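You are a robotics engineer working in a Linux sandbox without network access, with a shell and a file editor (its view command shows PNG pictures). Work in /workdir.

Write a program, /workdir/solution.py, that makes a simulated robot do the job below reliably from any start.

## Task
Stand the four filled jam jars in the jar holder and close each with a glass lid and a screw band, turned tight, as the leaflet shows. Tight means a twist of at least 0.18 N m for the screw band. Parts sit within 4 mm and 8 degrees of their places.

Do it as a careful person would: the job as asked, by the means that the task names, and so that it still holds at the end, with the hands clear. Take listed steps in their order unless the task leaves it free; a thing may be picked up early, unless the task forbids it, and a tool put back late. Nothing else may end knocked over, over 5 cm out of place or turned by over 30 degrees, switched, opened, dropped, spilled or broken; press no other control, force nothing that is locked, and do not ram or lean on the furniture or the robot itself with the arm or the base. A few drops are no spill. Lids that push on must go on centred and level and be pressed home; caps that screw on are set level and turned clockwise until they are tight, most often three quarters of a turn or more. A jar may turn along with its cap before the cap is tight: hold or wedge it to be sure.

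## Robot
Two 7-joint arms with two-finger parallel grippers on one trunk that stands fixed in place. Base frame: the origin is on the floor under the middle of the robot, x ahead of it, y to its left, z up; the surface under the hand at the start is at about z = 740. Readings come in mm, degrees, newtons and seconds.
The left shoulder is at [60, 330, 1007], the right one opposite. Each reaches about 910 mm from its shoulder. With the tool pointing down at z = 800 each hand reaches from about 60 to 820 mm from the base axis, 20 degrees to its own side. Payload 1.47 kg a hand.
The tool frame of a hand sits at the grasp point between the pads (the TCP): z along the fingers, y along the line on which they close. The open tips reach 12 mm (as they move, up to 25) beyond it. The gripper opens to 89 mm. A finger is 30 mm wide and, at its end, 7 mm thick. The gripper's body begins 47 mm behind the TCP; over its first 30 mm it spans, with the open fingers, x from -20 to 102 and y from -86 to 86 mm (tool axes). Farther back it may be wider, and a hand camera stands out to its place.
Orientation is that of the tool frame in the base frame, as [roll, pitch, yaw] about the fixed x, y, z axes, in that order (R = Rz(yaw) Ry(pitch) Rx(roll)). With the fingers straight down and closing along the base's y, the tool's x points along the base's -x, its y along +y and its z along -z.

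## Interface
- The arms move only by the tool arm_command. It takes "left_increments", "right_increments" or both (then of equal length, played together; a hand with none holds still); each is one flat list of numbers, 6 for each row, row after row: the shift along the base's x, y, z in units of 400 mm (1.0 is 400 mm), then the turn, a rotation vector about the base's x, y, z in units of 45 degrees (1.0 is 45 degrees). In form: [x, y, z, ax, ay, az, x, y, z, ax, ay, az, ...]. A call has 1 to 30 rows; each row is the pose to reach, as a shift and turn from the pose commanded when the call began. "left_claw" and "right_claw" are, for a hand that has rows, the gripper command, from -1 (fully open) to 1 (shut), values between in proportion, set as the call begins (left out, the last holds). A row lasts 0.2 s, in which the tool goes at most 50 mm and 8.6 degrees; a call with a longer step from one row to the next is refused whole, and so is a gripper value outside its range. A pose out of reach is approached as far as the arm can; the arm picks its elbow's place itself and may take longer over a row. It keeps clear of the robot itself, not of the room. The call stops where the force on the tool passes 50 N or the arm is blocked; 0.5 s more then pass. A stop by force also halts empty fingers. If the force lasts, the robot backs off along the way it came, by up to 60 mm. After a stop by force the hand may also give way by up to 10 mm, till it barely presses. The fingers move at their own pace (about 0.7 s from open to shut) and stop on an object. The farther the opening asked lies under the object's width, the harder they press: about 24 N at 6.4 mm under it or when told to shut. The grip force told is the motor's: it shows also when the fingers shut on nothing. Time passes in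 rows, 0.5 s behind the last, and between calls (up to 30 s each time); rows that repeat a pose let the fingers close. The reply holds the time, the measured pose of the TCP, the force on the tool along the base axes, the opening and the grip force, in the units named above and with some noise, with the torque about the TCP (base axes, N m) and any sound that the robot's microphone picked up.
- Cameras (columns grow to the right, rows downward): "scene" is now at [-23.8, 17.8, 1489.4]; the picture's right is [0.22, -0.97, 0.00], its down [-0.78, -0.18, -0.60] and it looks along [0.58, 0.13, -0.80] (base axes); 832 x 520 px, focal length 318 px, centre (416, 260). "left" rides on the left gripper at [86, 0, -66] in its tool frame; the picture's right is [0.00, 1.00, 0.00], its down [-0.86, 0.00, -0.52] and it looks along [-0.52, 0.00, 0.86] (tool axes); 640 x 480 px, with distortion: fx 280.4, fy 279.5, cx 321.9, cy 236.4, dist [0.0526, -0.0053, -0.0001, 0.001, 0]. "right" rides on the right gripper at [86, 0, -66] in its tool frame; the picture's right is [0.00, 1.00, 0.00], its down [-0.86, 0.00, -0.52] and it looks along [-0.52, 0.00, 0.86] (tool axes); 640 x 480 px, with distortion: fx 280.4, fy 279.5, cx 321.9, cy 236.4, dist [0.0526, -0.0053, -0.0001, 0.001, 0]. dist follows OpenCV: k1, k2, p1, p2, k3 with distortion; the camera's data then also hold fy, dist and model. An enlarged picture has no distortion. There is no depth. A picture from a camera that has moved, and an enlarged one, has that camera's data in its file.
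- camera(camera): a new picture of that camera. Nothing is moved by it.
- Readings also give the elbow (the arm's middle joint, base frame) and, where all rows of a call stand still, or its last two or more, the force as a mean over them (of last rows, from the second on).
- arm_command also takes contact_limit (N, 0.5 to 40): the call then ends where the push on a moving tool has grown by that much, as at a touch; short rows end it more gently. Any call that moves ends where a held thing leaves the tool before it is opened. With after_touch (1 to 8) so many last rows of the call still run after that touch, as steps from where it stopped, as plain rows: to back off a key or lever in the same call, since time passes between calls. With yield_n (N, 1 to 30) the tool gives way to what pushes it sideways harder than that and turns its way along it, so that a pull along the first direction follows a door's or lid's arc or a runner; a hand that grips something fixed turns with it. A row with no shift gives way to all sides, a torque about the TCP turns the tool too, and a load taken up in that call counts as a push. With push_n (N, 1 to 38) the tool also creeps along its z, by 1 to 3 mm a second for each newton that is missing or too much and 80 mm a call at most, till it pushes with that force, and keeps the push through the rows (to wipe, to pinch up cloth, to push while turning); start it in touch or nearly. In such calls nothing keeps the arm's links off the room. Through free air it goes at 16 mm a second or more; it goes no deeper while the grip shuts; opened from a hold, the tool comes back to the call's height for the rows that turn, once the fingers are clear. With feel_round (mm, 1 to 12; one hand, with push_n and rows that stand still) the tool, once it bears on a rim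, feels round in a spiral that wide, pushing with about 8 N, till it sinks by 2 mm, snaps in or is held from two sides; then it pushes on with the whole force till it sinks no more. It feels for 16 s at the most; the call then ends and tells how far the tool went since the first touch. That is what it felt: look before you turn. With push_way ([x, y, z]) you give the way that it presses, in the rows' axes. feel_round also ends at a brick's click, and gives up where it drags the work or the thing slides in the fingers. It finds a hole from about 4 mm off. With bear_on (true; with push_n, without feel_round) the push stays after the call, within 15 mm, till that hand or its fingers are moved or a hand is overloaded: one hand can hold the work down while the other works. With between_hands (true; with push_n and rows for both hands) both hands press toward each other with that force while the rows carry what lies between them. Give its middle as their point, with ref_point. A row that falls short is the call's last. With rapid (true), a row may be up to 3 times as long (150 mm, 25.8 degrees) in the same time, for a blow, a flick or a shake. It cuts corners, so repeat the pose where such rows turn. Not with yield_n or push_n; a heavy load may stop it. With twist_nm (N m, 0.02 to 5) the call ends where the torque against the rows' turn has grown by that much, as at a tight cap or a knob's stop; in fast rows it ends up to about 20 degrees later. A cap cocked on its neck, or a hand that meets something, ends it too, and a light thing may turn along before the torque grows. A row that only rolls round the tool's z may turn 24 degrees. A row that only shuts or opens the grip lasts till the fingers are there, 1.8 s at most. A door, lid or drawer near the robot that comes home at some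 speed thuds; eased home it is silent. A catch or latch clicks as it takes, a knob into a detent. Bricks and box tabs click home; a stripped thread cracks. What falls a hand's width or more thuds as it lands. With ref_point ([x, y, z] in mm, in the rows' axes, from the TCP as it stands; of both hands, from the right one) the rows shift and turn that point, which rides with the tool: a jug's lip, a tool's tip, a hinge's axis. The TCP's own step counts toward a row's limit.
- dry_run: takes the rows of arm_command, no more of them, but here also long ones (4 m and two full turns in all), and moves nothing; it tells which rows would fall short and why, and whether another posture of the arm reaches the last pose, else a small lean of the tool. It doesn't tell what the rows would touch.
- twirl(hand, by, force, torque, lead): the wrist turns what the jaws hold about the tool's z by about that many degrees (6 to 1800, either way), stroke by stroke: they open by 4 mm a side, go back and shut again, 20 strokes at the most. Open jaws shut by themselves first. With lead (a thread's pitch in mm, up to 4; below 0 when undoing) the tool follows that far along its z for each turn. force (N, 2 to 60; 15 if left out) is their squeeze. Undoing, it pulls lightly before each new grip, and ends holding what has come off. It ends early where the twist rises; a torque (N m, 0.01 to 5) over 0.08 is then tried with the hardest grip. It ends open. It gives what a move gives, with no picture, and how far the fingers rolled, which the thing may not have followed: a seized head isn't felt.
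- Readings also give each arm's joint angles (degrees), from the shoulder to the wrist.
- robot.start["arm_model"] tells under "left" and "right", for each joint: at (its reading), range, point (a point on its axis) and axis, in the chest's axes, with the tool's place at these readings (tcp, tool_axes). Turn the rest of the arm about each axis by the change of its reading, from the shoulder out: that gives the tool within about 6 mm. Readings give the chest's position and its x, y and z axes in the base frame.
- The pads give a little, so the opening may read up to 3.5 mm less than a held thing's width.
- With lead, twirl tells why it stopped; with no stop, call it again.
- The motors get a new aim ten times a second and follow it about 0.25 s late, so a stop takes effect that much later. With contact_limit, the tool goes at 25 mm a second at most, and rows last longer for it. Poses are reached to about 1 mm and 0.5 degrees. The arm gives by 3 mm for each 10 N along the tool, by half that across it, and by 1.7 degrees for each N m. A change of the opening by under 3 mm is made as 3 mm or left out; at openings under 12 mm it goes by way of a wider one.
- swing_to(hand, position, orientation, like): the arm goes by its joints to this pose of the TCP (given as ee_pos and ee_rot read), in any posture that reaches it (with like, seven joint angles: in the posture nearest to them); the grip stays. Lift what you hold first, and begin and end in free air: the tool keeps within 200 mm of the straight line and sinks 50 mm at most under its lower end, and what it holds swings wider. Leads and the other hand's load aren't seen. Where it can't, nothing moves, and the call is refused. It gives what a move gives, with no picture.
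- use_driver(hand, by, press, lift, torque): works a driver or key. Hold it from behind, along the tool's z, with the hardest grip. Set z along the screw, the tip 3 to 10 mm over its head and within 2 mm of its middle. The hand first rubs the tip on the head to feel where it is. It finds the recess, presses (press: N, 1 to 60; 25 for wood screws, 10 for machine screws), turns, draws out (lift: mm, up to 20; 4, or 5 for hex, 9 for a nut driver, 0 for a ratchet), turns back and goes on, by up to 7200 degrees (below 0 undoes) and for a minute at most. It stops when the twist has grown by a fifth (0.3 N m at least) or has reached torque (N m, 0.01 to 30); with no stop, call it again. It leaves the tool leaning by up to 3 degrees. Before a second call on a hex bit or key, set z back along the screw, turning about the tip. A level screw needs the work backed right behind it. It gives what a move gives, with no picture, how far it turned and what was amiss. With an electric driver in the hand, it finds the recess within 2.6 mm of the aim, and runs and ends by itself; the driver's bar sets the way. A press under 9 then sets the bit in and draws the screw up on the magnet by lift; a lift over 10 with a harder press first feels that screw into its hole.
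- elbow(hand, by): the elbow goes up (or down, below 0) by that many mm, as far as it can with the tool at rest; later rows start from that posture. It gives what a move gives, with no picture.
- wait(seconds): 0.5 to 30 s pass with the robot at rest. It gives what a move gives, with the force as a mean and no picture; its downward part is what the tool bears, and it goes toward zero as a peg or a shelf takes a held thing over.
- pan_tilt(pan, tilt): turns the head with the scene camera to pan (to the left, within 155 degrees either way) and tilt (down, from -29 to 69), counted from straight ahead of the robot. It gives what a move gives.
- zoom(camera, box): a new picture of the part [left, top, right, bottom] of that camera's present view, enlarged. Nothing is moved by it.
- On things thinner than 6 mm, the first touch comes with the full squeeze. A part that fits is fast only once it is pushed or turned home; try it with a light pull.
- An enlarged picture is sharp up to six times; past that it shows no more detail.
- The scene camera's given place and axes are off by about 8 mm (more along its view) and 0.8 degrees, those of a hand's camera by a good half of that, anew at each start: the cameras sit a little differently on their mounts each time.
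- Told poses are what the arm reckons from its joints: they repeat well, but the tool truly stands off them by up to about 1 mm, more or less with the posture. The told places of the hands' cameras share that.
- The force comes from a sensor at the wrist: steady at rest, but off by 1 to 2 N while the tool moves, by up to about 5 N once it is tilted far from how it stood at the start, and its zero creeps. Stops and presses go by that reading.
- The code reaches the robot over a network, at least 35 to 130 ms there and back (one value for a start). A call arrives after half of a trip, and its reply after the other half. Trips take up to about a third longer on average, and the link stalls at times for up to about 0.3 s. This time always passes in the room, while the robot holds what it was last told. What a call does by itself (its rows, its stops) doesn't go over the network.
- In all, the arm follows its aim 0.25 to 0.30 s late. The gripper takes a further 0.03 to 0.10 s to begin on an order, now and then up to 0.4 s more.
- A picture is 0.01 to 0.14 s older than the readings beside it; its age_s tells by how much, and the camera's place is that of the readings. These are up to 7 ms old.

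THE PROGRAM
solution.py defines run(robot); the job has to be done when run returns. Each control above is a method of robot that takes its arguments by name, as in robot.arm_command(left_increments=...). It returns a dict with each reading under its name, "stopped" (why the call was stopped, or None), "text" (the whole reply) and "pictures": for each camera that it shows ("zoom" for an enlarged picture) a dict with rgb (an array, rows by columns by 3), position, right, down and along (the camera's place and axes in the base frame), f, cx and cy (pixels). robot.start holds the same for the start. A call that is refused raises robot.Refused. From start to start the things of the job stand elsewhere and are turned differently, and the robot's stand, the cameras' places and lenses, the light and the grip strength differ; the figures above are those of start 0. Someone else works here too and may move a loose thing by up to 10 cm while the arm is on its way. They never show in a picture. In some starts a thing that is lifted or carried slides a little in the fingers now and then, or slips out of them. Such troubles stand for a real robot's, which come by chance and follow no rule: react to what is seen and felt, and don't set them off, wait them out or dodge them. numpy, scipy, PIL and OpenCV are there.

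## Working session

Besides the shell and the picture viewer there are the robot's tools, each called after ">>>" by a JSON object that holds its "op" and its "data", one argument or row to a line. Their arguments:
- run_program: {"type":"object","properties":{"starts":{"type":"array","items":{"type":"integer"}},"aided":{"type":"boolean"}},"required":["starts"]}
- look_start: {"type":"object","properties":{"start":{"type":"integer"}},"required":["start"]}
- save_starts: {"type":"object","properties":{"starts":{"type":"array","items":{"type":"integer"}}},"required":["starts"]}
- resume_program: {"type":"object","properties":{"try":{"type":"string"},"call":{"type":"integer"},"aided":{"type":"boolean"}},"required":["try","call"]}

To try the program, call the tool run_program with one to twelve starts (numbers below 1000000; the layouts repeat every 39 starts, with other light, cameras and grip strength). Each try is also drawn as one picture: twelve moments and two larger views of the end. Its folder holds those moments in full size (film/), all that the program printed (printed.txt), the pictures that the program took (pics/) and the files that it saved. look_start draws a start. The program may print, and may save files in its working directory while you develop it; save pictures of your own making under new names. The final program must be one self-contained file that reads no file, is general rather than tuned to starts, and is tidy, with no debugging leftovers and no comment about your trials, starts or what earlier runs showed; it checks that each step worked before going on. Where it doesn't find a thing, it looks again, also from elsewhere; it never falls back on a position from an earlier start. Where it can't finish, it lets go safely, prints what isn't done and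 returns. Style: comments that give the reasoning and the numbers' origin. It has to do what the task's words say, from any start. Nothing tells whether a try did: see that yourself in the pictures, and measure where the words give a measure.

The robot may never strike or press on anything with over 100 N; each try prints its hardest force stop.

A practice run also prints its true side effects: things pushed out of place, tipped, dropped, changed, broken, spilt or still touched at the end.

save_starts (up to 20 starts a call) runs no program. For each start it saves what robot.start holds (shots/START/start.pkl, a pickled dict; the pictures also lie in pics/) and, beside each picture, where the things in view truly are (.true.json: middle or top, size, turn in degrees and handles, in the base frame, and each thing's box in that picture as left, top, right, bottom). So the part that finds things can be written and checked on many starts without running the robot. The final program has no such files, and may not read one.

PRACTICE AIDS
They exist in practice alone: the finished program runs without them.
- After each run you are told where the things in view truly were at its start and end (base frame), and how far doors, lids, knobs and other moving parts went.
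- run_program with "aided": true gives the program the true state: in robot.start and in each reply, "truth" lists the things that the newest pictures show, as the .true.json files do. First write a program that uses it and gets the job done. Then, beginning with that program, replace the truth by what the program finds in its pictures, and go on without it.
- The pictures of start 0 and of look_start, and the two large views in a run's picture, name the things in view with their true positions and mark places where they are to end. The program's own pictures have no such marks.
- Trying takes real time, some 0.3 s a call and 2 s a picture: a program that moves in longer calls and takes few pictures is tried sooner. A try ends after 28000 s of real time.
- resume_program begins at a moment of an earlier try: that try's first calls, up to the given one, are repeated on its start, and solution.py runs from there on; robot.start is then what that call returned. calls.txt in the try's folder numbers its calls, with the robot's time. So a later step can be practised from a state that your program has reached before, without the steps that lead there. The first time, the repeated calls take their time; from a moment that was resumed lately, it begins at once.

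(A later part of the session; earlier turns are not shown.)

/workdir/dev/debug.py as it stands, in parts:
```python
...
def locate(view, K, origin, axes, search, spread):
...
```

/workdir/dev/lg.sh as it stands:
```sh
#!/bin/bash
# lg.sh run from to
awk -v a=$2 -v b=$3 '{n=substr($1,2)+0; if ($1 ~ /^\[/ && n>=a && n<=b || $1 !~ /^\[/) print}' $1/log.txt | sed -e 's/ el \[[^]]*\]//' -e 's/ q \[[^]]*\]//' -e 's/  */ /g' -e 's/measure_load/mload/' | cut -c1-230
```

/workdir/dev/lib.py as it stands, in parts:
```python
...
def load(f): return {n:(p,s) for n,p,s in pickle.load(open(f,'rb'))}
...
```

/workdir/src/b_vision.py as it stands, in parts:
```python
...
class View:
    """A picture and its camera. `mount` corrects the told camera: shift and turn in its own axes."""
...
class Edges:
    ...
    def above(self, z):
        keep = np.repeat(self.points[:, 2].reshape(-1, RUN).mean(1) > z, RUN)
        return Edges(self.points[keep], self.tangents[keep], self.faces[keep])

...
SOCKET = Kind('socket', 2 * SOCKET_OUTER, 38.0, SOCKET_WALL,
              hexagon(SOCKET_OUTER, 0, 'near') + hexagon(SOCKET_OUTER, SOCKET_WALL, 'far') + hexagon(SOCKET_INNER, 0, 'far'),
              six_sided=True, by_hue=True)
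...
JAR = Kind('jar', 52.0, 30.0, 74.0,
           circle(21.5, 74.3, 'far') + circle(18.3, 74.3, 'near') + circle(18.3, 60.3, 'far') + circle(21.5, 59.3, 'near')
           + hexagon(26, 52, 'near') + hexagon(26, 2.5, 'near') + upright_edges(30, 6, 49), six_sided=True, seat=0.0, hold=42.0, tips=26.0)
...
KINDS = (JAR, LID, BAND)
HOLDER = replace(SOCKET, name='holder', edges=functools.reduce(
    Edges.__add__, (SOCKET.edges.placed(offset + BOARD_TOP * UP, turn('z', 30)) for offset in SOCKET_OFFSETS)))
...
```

```bash
cd /workdir && dev/lg.sh runs/019_start16 200 290
```

```text
[200] arm_c r [525.1 30.6 850.8] [179.9 0. -52.1] F [-0.4, -0.1, 0.9] gap 44.1 t 229.2 lim 10 stopped in row 5 (right hand): the force on the tool changed by as much as was asked; the commanded pose now l 
[201] arm_c r [525. 30.6 850.8] [179.9 0. -52.1] F [-0.1, 0.1, 1.3] gap 44.1 t 231.1 lim 15 stopped in row 5 (right hand): the force on the tool changed by as much as was asked; the commanded pose now l 
[202] arm_c r [525. 30.6 850.8] [179.9 0. -51.6] F [0.2, 0.2, 0.4] gap 56.2 t 232.3 
[203] arm_c r [524.9 30.3 877.3] [-179.9 0. -51.6] F [-0.1, 1.0, 0.2] gap 56.2 t 233.2 
[205] FIT#53 measure<put_on lid share 0.73 at [525.5 31.1 822.6] moved [ 0.1 -0.2 0.6] [-0.2 -0.3 -0. ] 0.2s ('err', [0.5, 1.1, 0.3], 'tilt', 0)
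[205] PICK right ('lid', [783.0, -218.0, 740.0], 0) ('pose', 69, 30)
[206] arm_c r [524.5 29.8 899.2] [-179.9 0. -51.6] F [0.2, 0.0, 0.1] gap 56.2 t 234.6 
[207] arm_c r [ 782.8 -219.7 901.3] [179.9 -30.1 68.8] F [0.4, -0.1, 1.4] gap 56.2 t 238.7 
[208] arm_c r [ 781.8 -220.5 793.2] [-179.7 -30. 68.5] F [0.4, 0.2, 1.2] gap 56.2 t 240.2 
[210] FIT#54 measure<reach_round lid share 0.81 at [ 784.7 -215.6 741.4] moved [1.7 2.4 1.4] [ 2.1 -0.2 -0. ] 0.2s ('err', [-0.3, 2.2, 1.1], 'tilt', 0)
[211] arm_c r [ 784. -218.7 789.1] [-179.9 -30. 68.6] F [0.9, -0.1, 1.1] gap 56.2 t 241.2 
[212] arm_c r [ 782.7 -218.1 770.2] [-179.9 -30.1 68.7] F [0.0, 0.1, 0.5] gap 56.2 t 242.8 lim 4 
[213] arm_c r [ 783.1 -217.7 770.2] [180. -30.1 69. ] F [0.2, 0.0, 0.8] gap 44.1 t 244.4 
[214] arm_c r [ 783.4 -217.7 900.1] [180. -30.1 69. ] F [0.4, 0.1, 0.7] gap 44.1 t 246.4 
[216] FIT#55 mload<pick lid share 0.75 at [ 783.9 -215.5 871. ] moved [-0.4 0.3 1.1] [0. 0. 0.] 0.2s ('err', [-0.1, 1.4, 0.8], 'tilt', 0)
[216] PUT_ON right [523.0, -61.0, 754.0] ('pose', 75, 30.0)
[217] arm_c r [ 508.7 -116.7 899.8] [180. -29.6 75. ] F [0.3, 0.2, 0.6] gap 44.1 t 249.0 
[219] FIT#56 measure<put_on jar share 0.85 at [519.3 -58. 754.6] moved [-2.2 4.1 0.6] [3.7 2.7 8.6] 0.2s ('err', [-1.8, 1.3, 0.5], 'tilt', 0)
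[219] SET_DOWN right [519.3, -58.0, 822.0] 
[220] arm_c r [519.1 -58.8 900.2] [179.9 -30.3 75.5] F [0.7, -0.2, 0.4] gap 44.1 t 250.5 
[221] arm_c r [519.1 -60.1 871.8] [179.9 -29.7 75. ] F [0.5, 0.1, 0.7] gap 44.1 t 251.4 
[223] FIT#57 mload<set_down lid share 0.75 at [519.7 -58.8 842.3] moved [-0.5 -0.5 -0.4] [0. 0. 0.] 0.2s ('err', [-0.3, 1.3, 0.1], 'tilt', 0)
[224] arm_c r [519.4 -60.1 864. ] [-179.9 -30.4 75.5] F [0.4, 0.4, 0.5] gap 44.1 t 252.4 
[225] arm_c r [519.3 -59.6 857.8] [180. -29.8 75.1] F [0.3, 0.0, 1.2] gap 44.1 t 254.1 lim 5 stopped in row 5 (right hand): the force on the tool changed by as much as was asked; the commanded pose now l 
[226] arm_c r [518.1 -59.6 872.6] [-179.9 -30.4 75.5] F [0.1, 0.4, 0.5] gap 44.1 t 255.0 
[228] FIT#58 mload<set_down lid share 0.74 at [519. -57. 844.2] moved [ 1. -0.1 1.1] [0. 0. 0.] 0.1s ('err', [0.0, 2.0, 2.0], 'tilt', 1)
[229] arm_c r [517.8 -59.9 862.1] [180. -29.9 75.1] F [0.3, 0.5, 0.7] gap 44.1 t 256.2 
[230] arm_c r [519.2 -60.2 857.7] [179.9 -29.9 75.1] F [0.3, 0.0, 1.3] gap 44.1 t 257.7 lim 5 stopped in row 5 (right hand): the force on the tool changed by as much as was asked; the commanded pose now l 
[231] arm_c r [517.9 -60.6 870.5] [180. -29.9 75. ] F [0.6, 0.3, 0.3] gap 44.1 t 258.5 
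[233] FIT#59 mload<set_down lid share 0.75 at [518.4 -58.2 842. ] moved [-0.1 0.4 -0.1] [0. 0. 0.] 0.2s ('err', [-0.6, 1.8, 0.8], 'tilt', 0)
[234] arm_c r [518.8 -60.3 863.3] [180. -29.9 75.1] F [0.4, 0.0, 0.7] gap 44.1 t 259.5 
[235] arm_c r [519.3 -60.3 857.9] [179.9 -29.9 75.6] F [0.4, -0.3, 1.3] gap 44.1 t 261.1 lim 5 stopped in row 5 (right hand): the force on the tool changed by as much as was asked; the commanded pose now l 
[235] TROUBLE in set_down the lid does not go home
[235] TROUBLE in put_on the lid does not go home
[235] RECOVER
[235] SET_ASIDE right 
[235] SET_DOWN right [370.0, -60.0, 740.0] 
[236] arm_c r [518.6 -60.4 900. ] [-180. -29.9 75.5] F [0.4, 0.0, 0.5] gap 44.1 t 262.1 
[237] arm_c r [369.8 -62.6 899.3] [179.9 -30.1 85.8] F [0.3, -0.2, 0.2] gap 44.1 t 263.7 
[238] arm_c r [370.9 -62.1 784.2] [-179.7 -30.2 86. ] F [0.2, 0.4, 0.6] gap 44.1 t 265.1 
[240] FIT#60 mload<set_down lid share 0.77 at [371. -60. 754.9] moved [-0.5 -0.3 -0.8] [0. 0. 0.] 0.1s ('err', [0.0, 0.9, 0.6], 'tilt', 1)
[241] arm_c r [369.8 -62.6 775.5] [179.6 -30.2 86.3] F [0.2, 0.7, 0.1] gap 44.1 t 266.1 
[242] arm_c r [369.9 -61.7 770.2] [-179.7 -30.2 86. ] F [0.2, 0.2, 0.8] gap 44.1 t 267.4 lim 5 stopped in row 4 (right hand): the force on the tool changed by as much as was asked; the commanded pose now l 
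[243] arm_c r [369.9 -61.7 770.2] [-179.7 -30.2 86. ] F [0.4, 0.4, 0.8] gap 56.2 t 268.6 
[244] arm_c r [369.3 -62.8 796.9] [-179.8 -29.6 86. ] F [0.5, 0.1, 0.9] gap 56.2 t 269.6 
[245] arm_c r [368.8 -62.6 900.5] [179.6 -29.6 86.3] F [0.6, 0.2, 0.8] gap 56.2 t 271.4 
[245] PICK right ('lid', [370.0, -60.0, 740.0], 86) ('pose', 86, 0)
[246] arm_c r [370.5 -59.9 788.6] [-179.9 -0.2 85.7] F [0.1, 0.4, 0.1] gap 56.2 t 273.4 
[248] FIT#61 measure<reach_round lid share 0.74 at [370.2 -58.8 740.5] moved [ 1.2 -0.1 0.5] [-0.1 -0. -0. ] 0.2s ('err', [0.2, 2.2, 0.2], 'tilt', 0)
[249] arm_c r [370.6 -57.7 783.9] [180. -0.3 86.2] F [0.0, 0.5, 0.4] gap 56.2 t 274.6 
[250] arm_c r [369.9 -59.6 767.4] [180. 0.2 86.2] F [0.3, 0.4, 0.6] gap 56.2 t 276.1 lim 4 
[251] arm_c r [369.8 -59.7 767.4] [180. 0.2 86.1] F [0.5, 0.4, 0.6] gap 44.1 t 277.3 
[252] arm_c r [369.7 -60. 899.9] [-179.9 0.2 86.1] F [0.3, 0.3, -0.4] gap 44.1 t 279.2 
[254] FIT#62 mload<pick lid share 0.78 at [370.1 -59.9 871.8] moved [-0.8 -0.4 -0.7] [0. 0. 0.] 0.2s ('err', [0.1, 1.1, -0.4], 'tilt', 0)
[254] PUT_ON right [523.0, -61.0, 754.0] ('pose', 76, 0.0)
[255] arm_c r [ 505.4 -110.9 899.5] [179.8 0.2 75.5] F [0.3, 0.0, 0.0] gap 44.1 t 281.3 
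[257] FIT#63 measure<put_on jar share 0.79 at [524.6 -55.8 755.9] moved [ 5.4 -1.6 1.9] [ 1.4 -1.4 -1.4] 0.3s ('err', [0.4, 3.0, 1.8], 'tilt', 0)
[257] SET_DOWN right [524.6, -55.8, 822.0] 
[258] arm_c r [524.1 -55.5 900.8] [-180. -0.1 75.6] F [0.1, -0.1, -0.1] gap 44.1 t 282.6 
[259] arm_c r [524.2 -57. 871.3] [-180. -0.2 75.5] F [0.0, -0.3, 0.4] gap 44.1 t 283.4 
[261] FIT#64 mload<set_down lid share 0.75 at [524.4 -56. 843.7] moved [0.7 0.5 0.5] [0. 0. 0.] 0.2s ('err', [0.4, 2.0, 0.5], 'tilt', 0)
[262] arm_c r [524. -56.3 861. ] [180. 0.3 75.9] F [-0.1, 0.3, -0.2] gap 44.1 t 284.4 
[263] arm_c r [524.9 -55.3 855.1] [-179.9 -0.1 76. ] F [0.0, 0.2, 0.2] gap 44.1 t 286.1 lim 5 stopped in row 5 (right hand): the force on the tool changed by as much as was asked; the commanded pose now l 
[264] arm_c r [523.6 -56.4 871.5] [-179.9 -0.1 75.5] F [0.1, 0.2, -0.1] gap 44.1 t 286.8 
[266] FIT#65 mload<set_down lid share 0.77 at [523.7 -57. 843. ] moved [-1.5 -0.4 -0.9] [0. 0. 0.] 0.1s ('err', [-0.3, 1.0, -1.2], 'tilt', 1)
[267] arm_c r [524.5 -55.7 861.9] [179.9 0.4 75.5] F [0.1, 0.1, 0.0] gap 44.1 t 287.8 
[268] arm_c r [525.4 -55.9 855.3] [-180. -0.1 75.4] F [0.4, 0.1, 0.6] gap 44.1 t 289.5 lim 5 stopped in row 5 (right hand): the force on the tool changed by as much as was asked; the commanded pose now l 
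[269] arm_c r [524.9 -55.1 854.3] [179.9 -0.5 75.5] F [0.2, 0.0, -0.1] gap 44.1 t 290.9 lim 10 stopped in row 5 (right hand): the force on the tool changed by as much as was asked; the commanded pose now l 
[270] arm_c r [524.9 -56. 852.5] [-179.7 0.4 75.9] F [-0.6, -0.4, 1.1] gap 44.1 t 292.6 lim 15 stopped in row 5 (right hand): the force on the tool changed by as much as was asked; the commanded pose now l 
[271] arm_c r [525. -56. 852.5] [-179.7 0.4 75.9] F [0.6, 0.3, 0.2] gap 56.2 t 293.8 
[272] arm_c r [524.9 -55.7 879.8] [179.7 0.3 76. ] F [0.3, 0.1, 0.2] gap 56.2 t 294.8 
[274] FIT#66 measure<put_on lid share 0.74 at [525.4 -55.5 824.4] moved [ 0.8 -0.3 2.4] [ 4.3 -4.7 0. ] 0.2s ('err', [0.3, 1.6, -0.9], 'tilt', 9)
[274] TROUBLE in put_on the lid does not sit on its jar
[274] RECOVER
[275] arm_c r [525. -55.6 899.6] [-179.7 0.4 76. ] F [0.6, 0.3, 0.0] gap 56.2 t 296.0 
[275] OVERVIEW
[276] swing r [ 479.8 -350.2 1100.3] [-179.8 -0.2 -0.1] F [0.5, 0.2, 0.0] gap 56.2 t 299.1 
[282] FIT#67 collect<<lambda> lid share 0.59 at [692. 39. 740.] moved [-3. 1.5 0. ] [0. 0. 0.] 0.1s ('err', [75.0, 7.0, -82.2], 'tilt', 0)
[282] PICK left ('lid', [692.0, 39.0, 740.0], 0) ('pose', -10, 0)
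[283] arm_c l [ 480.9 350.6 1100.1] [179.8 0.1 0. ] F [-0.4, 0.0, 0.2] gap 55.8 t 303.0 
[284] arm_c l [691.6 38.4 899.7] [180. 0.2 -9.9] F [-0.3, -0.2, 0.0] gap 55.8 t 306.5 
[285] arm_c l [692.6 38.8 790.7] [-180. -0.1 -9.8] F [-0.6, 0.2, 0.4] gap 55.8 t 307.9 
[287] FIT#68 measure<reach_round lid share 0.34 at [690.6 43.9 740.1] moved [-1.4 4.8 0.1] [-0.2 2.3 0. ] 0.2s ('err', [74.0, 11.9, -82.1], 'tilt', 0)
[287] SCAN left lid [692.0, 39.0, 740.0]
[288] arm_c l [692.1 39.3 898.8] [-180. -0.1 -9.8] F [-0.4, -0.2, 0.4] gap 55.8 t 309.8 
[289] arm_c l [623. 69.9 968.9] [-179.9 -0.1 -24.3] F [-0.4, -0.3, 0.2] gap 55.8 t 311.7 
[290] OVERVIEW
```

```bash
cd /workdir && cat dev/show.py dev/off.py dev/stat.py dev/lib.py; python dev/show.py 3 520 019_start16 56 57 63 64 66 67; dev/lg.sh runs/019_start10 55 64;  dev/lg.sh runs/019_start10 111 135
```

```text
exec(open('dev/lib.py').read())
K={k.name:k for k in (SOCKET,HOLDER)+KINDS}
def getview(f):
    p=dict(f['pic']); p['rgb']=cv2.imdecode(p['rgb'],1); return View(p,f['mount'])
ims=[]
for a in sys.argv[3:]:
    if not a.isdigit(): F=pickle.load(open('runs/'+a+'/fits.pkl','rb')); continue
    i=int(a); f=F[i]; e=K[f['kind']].edges; e=(e.above(20) if f['zmin']>10 and f['kind']=='jar' else e).placed(f['p'],f['A']); v=getview(f)
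    im=overlay(v,e,'',k=1)
    if f['who'].startswith('collect'):
        k=5; im=overlay(v,e,'',k=k); c=((v.project(f['p']+K[f['kind']].height/2*UP))*k).astype(int)+400
        im=cv2.copyMakeBorder(im,400,400,400,400,0)[c[1]-240:c[1]+240,c[0]-320:c[0]+320].copy()
    cv2.putText(im,'%d %s %.2f'%(i,f['who'],f['share']),(4,18),0,.6,(0,255,255),2); ims.append(im)
sheet(ims,int(sys.argv[1]),int(sys.argv[2]))
# offline Job from a run's first overview
import pickle,json,glob,re,sys,time,types
exec(''.join(open(f).read() for f in sorted(glob.glob('src/[a-e]_*.py'))))
np.set_printoptions(precision=1,suppress=True,linewidth=200)
def pic(run,n):
    f=glob.glob('runs/%s/pics/%03d_*.json'%(run,n))[0]; j=json.load(open(f)); j['rgb']=cv2.imread(f[:-4]+'png')[:,:,::-1]; return j
def offline(run):
    cal=[l for l in open('runs/%s/log.txt'%run) if ' CAL ' in l][-1]
    c,y,m=re.search(r'CAL (\[.*?\]) (\S+) (\[.*?\])',cal).groups(); c=np.array(eval(c)); m=np.array(eval(m))
    views=[View(pic(run,i),m) for i in (6,7,8,9)]
    job=Job(types.SimpleNamespace(start=pickle.load(open('shots/0/start.pkl','rb')))); job.table=Table(views,c,float(y))
    return job,views
exec(open('dev/lib.py').read())
import collections
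S=collections.defaultdict(list)
for run in sys.argv[1:]:
    for i,f in enumerate(pickle.load(open(run+'/fits.pkl','rb'))):
        if f['truth']:
            K={k.name:k for k in KINDS}[f['kind']]
            e=f['p']+f['A'][:,2]*K.height/2-f['truth']['centre']
            d=unit((f['p']-np.array(f['pic']['position']))*[1,1,0])
            mv=f['axes'].T@(f['p']-f['origin']); rot=Rotation.from_matrix(f['axes'].T@f['A']).as_rotvec(degrees=True)
            S[f['kind'],f['who']].append([e@d,np.cross(d,e)[2],e[2],np.degrees(np.arccos(min(1,f['A'][2,2]))),f['share']])
            if np.linalg.norm(e)>3.5 or f['share']<.62 or (f['who'].startswith('measure_load') and (np.linalg.norm(mv)>3 or np.linalg.norm(rot)>3)): print(run[5:],i,f['kind'],f['who'],e.round(1),mv.round(1),rot.round(1),round(f['share'],2),f['truth']['tilt'])
for k in sorted(S):
    a=np.array(S[k]); print(k,len(a),'med',np.median(a,0),'sd',a.std(0)[:3],'minshare %.2f'%a[:,4].min())
import pickle, glob, json, time, sys
exec(open('src/a_head.py').read()+open('src/b_vision.py').read())
np.set_printoptions(precision=2,suppress=True,linewidth=200)
def load(f): return {n:(p,s) for n,p,s in pickle.load(open(f,'rb'))}
def overlay(view,edges,label='',k=1):
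    im=cv2.resize(view.picture['rgb'][:,:,::-1],None,fx=k,fy=k,interpolation=cv2.INTER_CUBIC).copy()
    vis=(edges.faces*unit(view.origin-edges.points)[:,None]).sum(-1).max(-1)>.03
    for q in view.project(edges.points[vis]): cv2.circle(im,tuple(int(round(v*16)) for v in (q+.5)*k-.5),18,(0,255,0),-1,cv2.LINE_AA,4)
    cv2.putText(im,label,(4,18),0,.6,(0,255,255),2); return im
def frompics(run,i):
    f=glob.glob(run+'/pics/%03d_*.json'%i)[0]; j=json.load(open(f)); return j,f
def sheet(ims,cols,w,out='out/g.png'):
    ims=[cv2.resize(i,(w,w*3//4),interpolation=cv2.INTER_AREA) for i in ims]
    while len(ims)%cols: ims.append(0*ims[0])
    cv2.imwrite(out,np.vstack([np.hstack(ims[i:i+cols]) for i in range(0,len(ims),cols)]))
def tool(s,h): return np.array(s[h+'_ee_pos']),Rotation.from_euler('xyz',s[h+'_ee_rot'],degrees=True).as_matrix()
[55] arm_c l [649.2 294. 901.1] [-180. 0.1 134.6] F [-0.1, 0.1, 0.0] gap 63.6 t 82.6 
[56] arm_c l [648.3 294.1 846.9] [-180. 0.1 134.5] F [-0.3, -0.1, 0.2] gap 63.6 t 83.5 
[58] FIT#24 measure<reach_round jar share 0.80 at [647.5 294.4 739.3] moved [-0.8 0.2 -0.7] [-0.1 -0.2 -0.5] 0.3s ('err', [-1.6, -0.5, -0.7], 'tilt', 0)
[59] arm_c l [647.1 294.7 841.2] [180. 0.1 134. ] F [-0.2, 0.1, 0.1] gap 63.6 t 84.7 
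[60] arm_c l [647.4 294.5 787.8] [180. 0. 134.] F [-0.3, 0.0, 0.1] gap 63.6 t 88.1 lim 4 
[61] arm_c l [647.3 294.9 788.9] [180. 0.1 134. ] F [-1.0, 0.2, 2.3] gap 52.0 t 89.9 
[62] arm_c l [647.8 294.4 879.7] [179.9 -0.3 134. ] F [-0.2, -0.3, -0.3] gap 0.0 t 91.2 stopped in row 5 (left hand): the held thing left the tool; the commanded pose is now the measured one 
[62] TROUBLE in pick the left arm was stopped in row 5 (left hand): the held thing left the tool; the commanded pose is now the measured one
[62] RECOVER
[63] arm_c l [647.4 294.1 899.9] [-180. -0.2 134. ] F [-0.4, 0.0, -0.2] gap 0.0 t 92.2 
[63] PICK left ('jar', [743.0, 447.0, 740.0], -13) ('pose', 107, 0)
[64] arm_c l [647.5 294.1 899.8] [-180. -0.2 134. ] F [-0.4, -0.1, -0.1] gap 63.1 t 93.9 
[111] FIT#34 measure<put_on jar share 0.80 at [524.1 130.7 754.1] moved [ 0.6 -0. 0.1] [ 0. 0.4 -0.1] 0.2s ('err', [-0.7, -0.2, 0.1], 'tilt', 0)
[111] OVERVIEW
[112] arm_c l [523.7 130.8 899.1] [-179.6 0. 30. ] F [0.1, 0.0, -0.3] gap 63.6 t 144.4 
[113] swing l [ 479.9 349.2 1099.2] [179.9 0. 0.1] F [0.0, 0.0, 0.3] gap 63.6 t 147.1 
[119] FIT#35 collect<<lambda> jar share 0.78 at [644.1 301.5 740. ] moved [11.6 11.5 0. ] [ 0. 0. 16.3] 2.6s ('err', [-0.9, -0.5, 0.0], 'tilt', 0)
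[119] PICK left ('jar', [644.0, 301.0, 740.0], 16) ('pose', 16, 0)
[120] arm_c l [644.2 302.8 900.4] [180. 0.1 16.1] F [-0.1, -0.1, -0.1] gap 63.6 t 154.4 
[121] arm_c l [644.4 301.6 846.9] [179.9 -0.1 16.5] F [0.0, 0.1, 0.2] gap 63.6 t 155.3 
[123] FIT#36 measure<reach_round jar share 0.21 at [645.3 292.5 739.9] moved [-1.4 -9. -0.1] [-0.1 1.3 -8.3] 0.3s ('err', [-44.9, 18.7, -0.1], 'tilt', 0)
[123] SCAN left jar [644.1, 301.5, 740.0]
[124] arm_c l [644. 301.5 899.8] [179.9 -0.1 16.5] F [0.1, 0.0, -0.1] gap 63.6 t 156.7 
[125] arm_c l [643.7 300.6 969.7] [-179.7 -0.1 -2.9] F [-0.1, 0.3, -0.3] gap 63.6 t 157.9 
[126] FIT#37 collect<scan jar share 0.83 at [729. 251.9 740. ] moved [-0.1 5.5 0. ] [ 0. 0. 21.8] 3.0s ('err', [-1.0, -0.1, 0.0], 'tilt', 0)
[126] PICK left ('jar', [729.0, 252.0, 740.0], 22) ('pose', 142, 0)
[127] arm_c l [729.4 252. 900.8] [-179.7 0.1 141.9] F [0.0, 0.1, -0.1] gap 63.6 t 165.9 
[128] arm_c l [729.6 252. 848. ] [179.7 0. 141.8] F [0.3, -0.4, 0.6] gap 63.6 t 166.9 
[130] FIT#38 measure<reach_round jar share 0.78 at [727.6 251.9 737.6] moved [-1.3 0.5 -2.4] [-0. -0. 2.9] 0.3s ('err', [-2.4, -0.1, -2.4], 'tilt', 0)
[131] arm_c l [727.1 252.4 840.3] [179.7 0. 144.6] F [0.2, 0.0, 0.0] gap 63.6 t 168.2 
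[132] arm_c l [727.6 251.8 787.5] [-179.6 -0.1 145.1] F [0.2, 0.1, -0.1] gap 63.6 t 171.4 lim 4 
[133] arm_c l [727.6 251.9 788.3] [-179.7 -0.1 145.1] F [0.1, 0.3, 0.0] gap 52.0 t 173.1 
[134] arm_c l [727.6 251.8 900.2] [-179.9 0. 145.1] F [0.0, 0.1, -2.4] gap 52.0 t 174.8 
```

View /workdir/out/g.png

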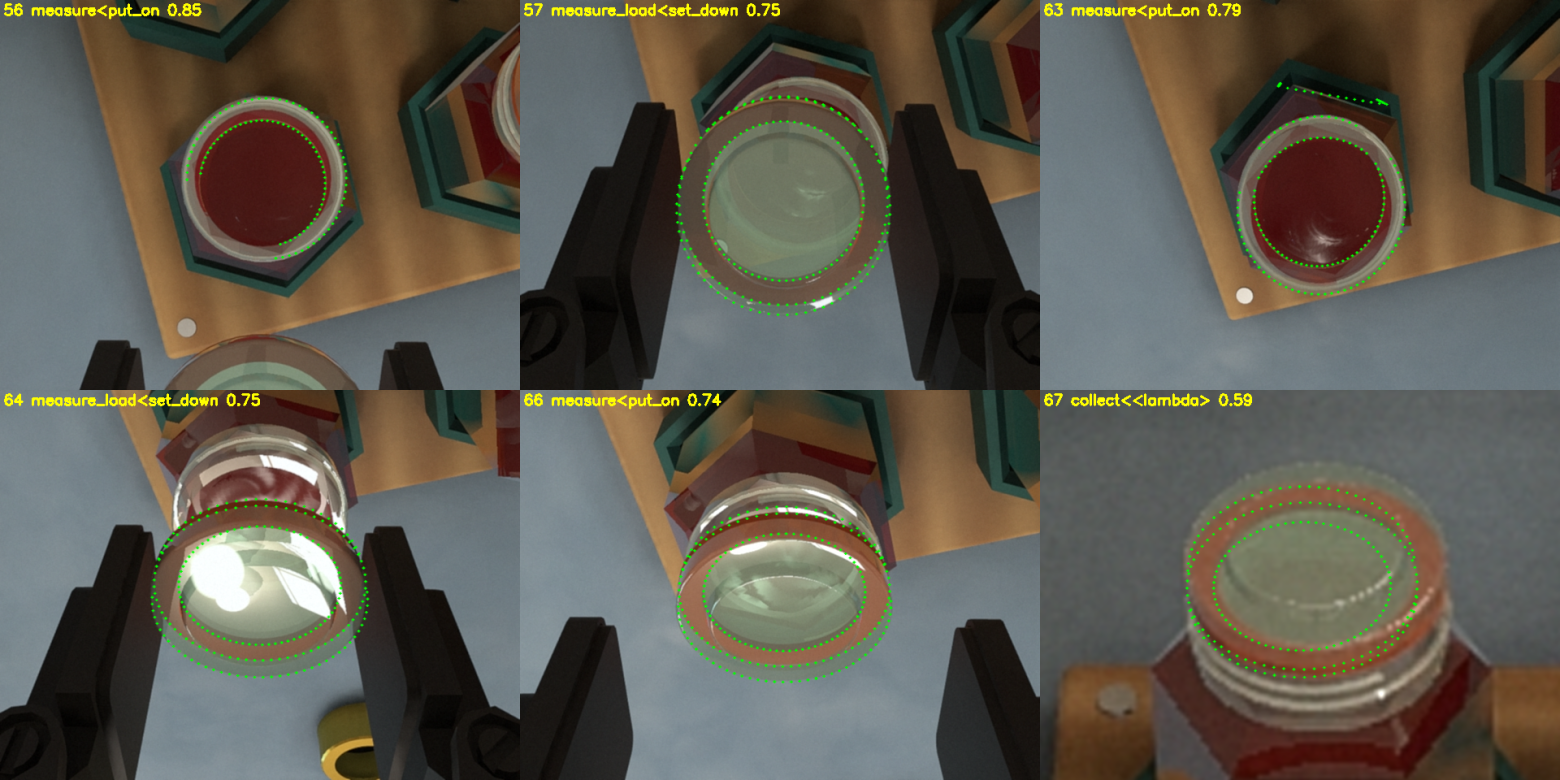

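```bash
cd /workdir && cat > dev/t9.py <<'EOF'
exec(open('dev/lib.py').read())
import collections, multiprocessing as mp
K={k.name:k for k in (SOCKET,HOLDER)+KINDS}
def getview(f):
    p=dict(f['pic']); p['rgb']=cv2.imdecode(p['rgb'],1); return View(p,f['mount'])
def one(run):
    out=[]
    F=pickle.load(open(run+'/fits.pkl','rb'))
    for i,f in enumerate(F[:-1]):
        g=F[i+1]
        if f['who']=='measure<put_on' and g['who']=='measure_load<set_down' and f['truth'] and g['truth'] and f['share']>.55 and g['share']>.55:
            k=K[f['kind']]; kk=replace(k,edges=k.edges.above(20)) if k is JAR else k; v=getview(f)
            ge=g['p']+g['A'][:,2]*K[g['kind']].height/2-g['truth']['centre']
            t=np.array(f['truth']['centre'])
            r=[f['p']-t, f['p']+f['A'][:,2]*k.height-t]
            for sp in ((5,5,2,0,0,5*k.six_sided),(5,5,0,0,0,5*k.six_sided)):
                try: p,A,s=locate(v,kk,f['origin'],f['axes'],f['search'],sp)
                except Exception as e: p=f['p']
                r.append(p-t)
            out.append((f['kind'],run,i,[(x-ge)[:2] for x in r],[x[:2] for x in r]))
    return out
with mp.Pool(8) as P: R=sum(P.map(one,sys.argv[1:]),[])
for kind in ('jar','lid'):
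    a=np.array([r[3] for r in R if r[0]==kind]); n=np.linalg.norm(a,axis=-1)
    b=np.linalg.norm(np.array([r[4] for r in R if r[0]==kind]),axis=-1)
    print(kind,len(a),'rel rms',np.sqrt((n**2).mean(0)),'max',n.max(0),'abs rms',np.sqrt((b**2).mean(0)))
EOF
nproc; python dev/t9.py runs/017_start{1,2,3,4,5,15,8} runs/019_start*
```

```text
2
jar 69 rel rms [1.63 0.87 0.86 0.82] max [4.42 1.86 1.87 2.03] abs rms [2.14 1.27 1.29 1.23]
lid 64 rel rms [1.21 1.16 1.14 1.01] max [2.65 2.43 2.48 2.28] abs rms [1.51 1.51 1.48 1.4 ]
```

```bash
cd /workdir && cat > dev/t10.py <<'EOF'
exec(open('dev/lib.py').read())
import collections, multiprocessing as mp
K={k.name:k for k in (SOCKET,HOLDER)+KINDS}
def getview(f):
    p=dict(f['pic']); p['rgb']=cv2.imdecode(p['rgb'],1); return View(p,f['mount'])
def one(run):
    out=[]
    F=pickle.load(open(run+'/fits.pkl','rb'))
    for i,f in enumerate(F[:-1]):
        if f['who']=='measure<reach_round' and f['truth'] and f['share']>.55:
            k=K[f['kind']]; v=getview(f)
            t=np.array(f['truth']['centre'])
            r=[f['p']-t]; S=[f['share']]
            for sp in ((5,5,2,0,0,5*k.six_sided),(5,5,.7,0,0,5*k.six_sided),(5,5,0,0,0,5*k.six_sided)):
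                try: p,A,s=locate(v,k,f['origin'],f['axes'],f['search'],sp)
                except Exception as e: p=f['p']; s=0
                r.append(p-t); S.append(s)
            out.append((f['kind'],run,i,[x[:2] for x in r],S))
    return out
with mp.Pool(2) as P: R=sum(P.map(one,sys.argv[1:]),[])
for kind in ('jar','lid','band'):
    b=np.linalg.norm(np.array([r[3] for r in R if r[0]==kind]),axis=-1); S=np.array([r[4] for r in R if r[0]==kind])
    print(kind,len(b),'abs rms',np.sqrt((b**2).mean(0)),'max',b.max(0),'minscore',S.min(0),S.mean(0))
EOF
python dev/t10.py runs/017_start{1,2,3,4,5,15,8} runs/019_start*
```

```text
jar 69 abs rms [1.18 1.15 1.15 1.23] max [2.46 2.69 2.7  3.75] minscore [0.67 0.67 0.67 0.62] [0.76 0.75 0.75 0.75]
lid 69 abs rms [1.29 1.23 1.22 1.17] max [2.56 2.49 2.44 2.19] minscore [0.73 0.72 0.73 0.72] [0.76 0.76 0.76 0.76]
band 128 abs rms [1.32 1.18 1.17 1.18] max [2.83 2.8  2.7  2.62] minscore [0.81 0.81 0.8  0.79] [0.88 0.87 0.87 0.86]
```

```bash
cd /workdir && cat > dev/t11.py <<'EOF'
import re,sys,collections
C=collections.defaultdict(list)
for run in sys.argv[1:]:
    L=open(run+'/log.txt').read().split('\n'); i=0
    for i,l in enumerate(L):
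        if 'measure_load<set_down' in l:
            kind=l.split()[3]; zs=[]
            for m in L[i+2:i+6]:
                if ' lim ' in m: zs.append(float(re.search(r'\[\s*\S+\s+\S+\s+(\S+?)\s*\]',m[6:]).group(1)))
                else: break
            try: z0=float(re.search(r'\[\s*\S+\s+\S+\s+(\S+?)\s*\]',L[i+1][6:]).group(1))
            except: continue
            C[kind].append([round(z0-z,1) for z in zs])
for k,v in C.items():
    print(k,len(v),collections.Counter(len(x) for x in v)); print('  ',[x for x in v if len(x)>1][:45]); print('   single',sorted(x[0] for x in v if len(x)==1))
EOF
python dev/t11.py runs/017_start{1,2,3,4,5,15,8} runs/019_start*
```

```text
jar 68 Counter({1: 62, 2: 4, 3: 2})
   [[12.0, 24.0], [11.3, 21.5, 22.9], [12.2, 24.3], [12.8, 24.6], [12.3, 24.0], [12.6, 12.7, 25.4]]
   single [22.9, 23.1, 23.4, 23.5, 23.5, 23.5, 23.6, 23.6, 23.6, 23.9, 23.9, 23.9, 24.0, 24.0, 24.0, 24.0, 24.0, 24.1, 24.1, 24.1, 24.1, 24.1, 24.1, 24.1, 24.1, 24.2, 24.2, 24.2, 24.2, 24.2, 24.2, 24.2, 24.3, 24.3, 24.4, 24.4, 24.4, 24.4, 24.4, 24.5, 24.5, 24.5, 24.6, 24.6, 24.6, 24.6, 24.6, 24.6, 24.6, 24.6, 24.7, 24.7, 24.8, 24.8, 24.8, 24.9, 24.9, 25.0, 25.0, 25.2, 25.5, 26.4]
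lid 80 Counter({3: 37, 1: 37, 2: 6})
   [[9.3, 9.1, 9.4], [9.5, 9.5, 9.8], [10.3, 10.2, 10.2], [8.3, 8.5, 8.8], [9.4, 9.5, 9.7], [11.2, 11.3, 11.2], [7.7, 7.7, 7.7], [11.3, 11.0, 11.0], [9.2, 11.7], [9.2, 9.4, 9.6], [10.7, 10.4, 10.8], [7.3, 10.6], [9.3, 9.3, 9.4], [8.7, 9.0, 8.7], [8.5, 8.6, 8.6], [8.5, 8.5, 8.8], [9.9, 9.9, 9.9], [11.0, 11.1], [9.7, 9.7, 9.8], [8.7, 11.7], [10.7, 11.2], [10.0, 10.1, 10.5], [8.2, 10.9], [8.6, 8.6, 8.8], [9.8, 9.8, 9.8], [11.1, 11.0, 10.7], [9.2, 9.7, 9.5], [10.6, 10.6, 10.7], [8.8, 8.8, 8.9], [10.4, 10.5, 10.5], [6.6, 7.6, 9.4], [9.4, 8.9, 9.5], [11.9, 11.9, 12.1], [10.6, 10.3, 10.9], [11.2, 11.1, 11.2], [9.8, 10.0, 10.7], [9.5, 9.9, 9.6], [9.1, 9.2, 9.2], [10.9, 10.9, 10.9], [10.0, 10.0, 9.8], [8.0, 8.0, 8.1], [10.6, 10.6, 10.9], [9.6, 9.9, 10.1]]
   single [4.4, 5.3, 5.4, 5.9, 6.2, 6.2, 6.4, 6.6, 6.7, 8.6, 9.1, 9.1, 9.3, 9.3, 9.8, 10.1, 10.3, 10.5, 10.6, 10.6, 10.8, 11.0, 11.2, 11.2, 11.3, 11.4, 11.5, 11.7, 11.8, 11.9, 12.0, 12.0, 12.0, 12.1, 12.1, 12.5, 13.0]
band 64 Counter({1: 56, 2: 5, 3: 3})
   [[20.9, 20.9, 21.0], [21.2, 21.2, 22.3], [16.5, 21.5], [17.8, 22.0], [17.1, 21.3], [18.5, 21.2], [19.1, 20.2, 20.4], [16.7, 21.6]]
   single [20.4, 20.4, 20.9, 21.3, 21.5, 21.5, 21.5, 21.6, 21.6, 21.7, 21.8, 21.8, 21.9, 21.9, 21.9, 21.9, 22.0, 22.0, 22.0, 22.0, 22.1, 22.1, 22.1, 22.1, 22.1, 22.2, 22.2, 22.2, 22.2, 22.3, 22.3, 22.3, 22.3, 22.4, 22.4, 22.4, 22.4, 22.4, 22.5, 22.5, 22.5, 22.6, 22.6, 22.7, 22.7, 22.7, 22.7, 22.8, 22.8, 22.8, 22.8, 22.8, 23.0, 23.1, 23.2, 23.4]
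```

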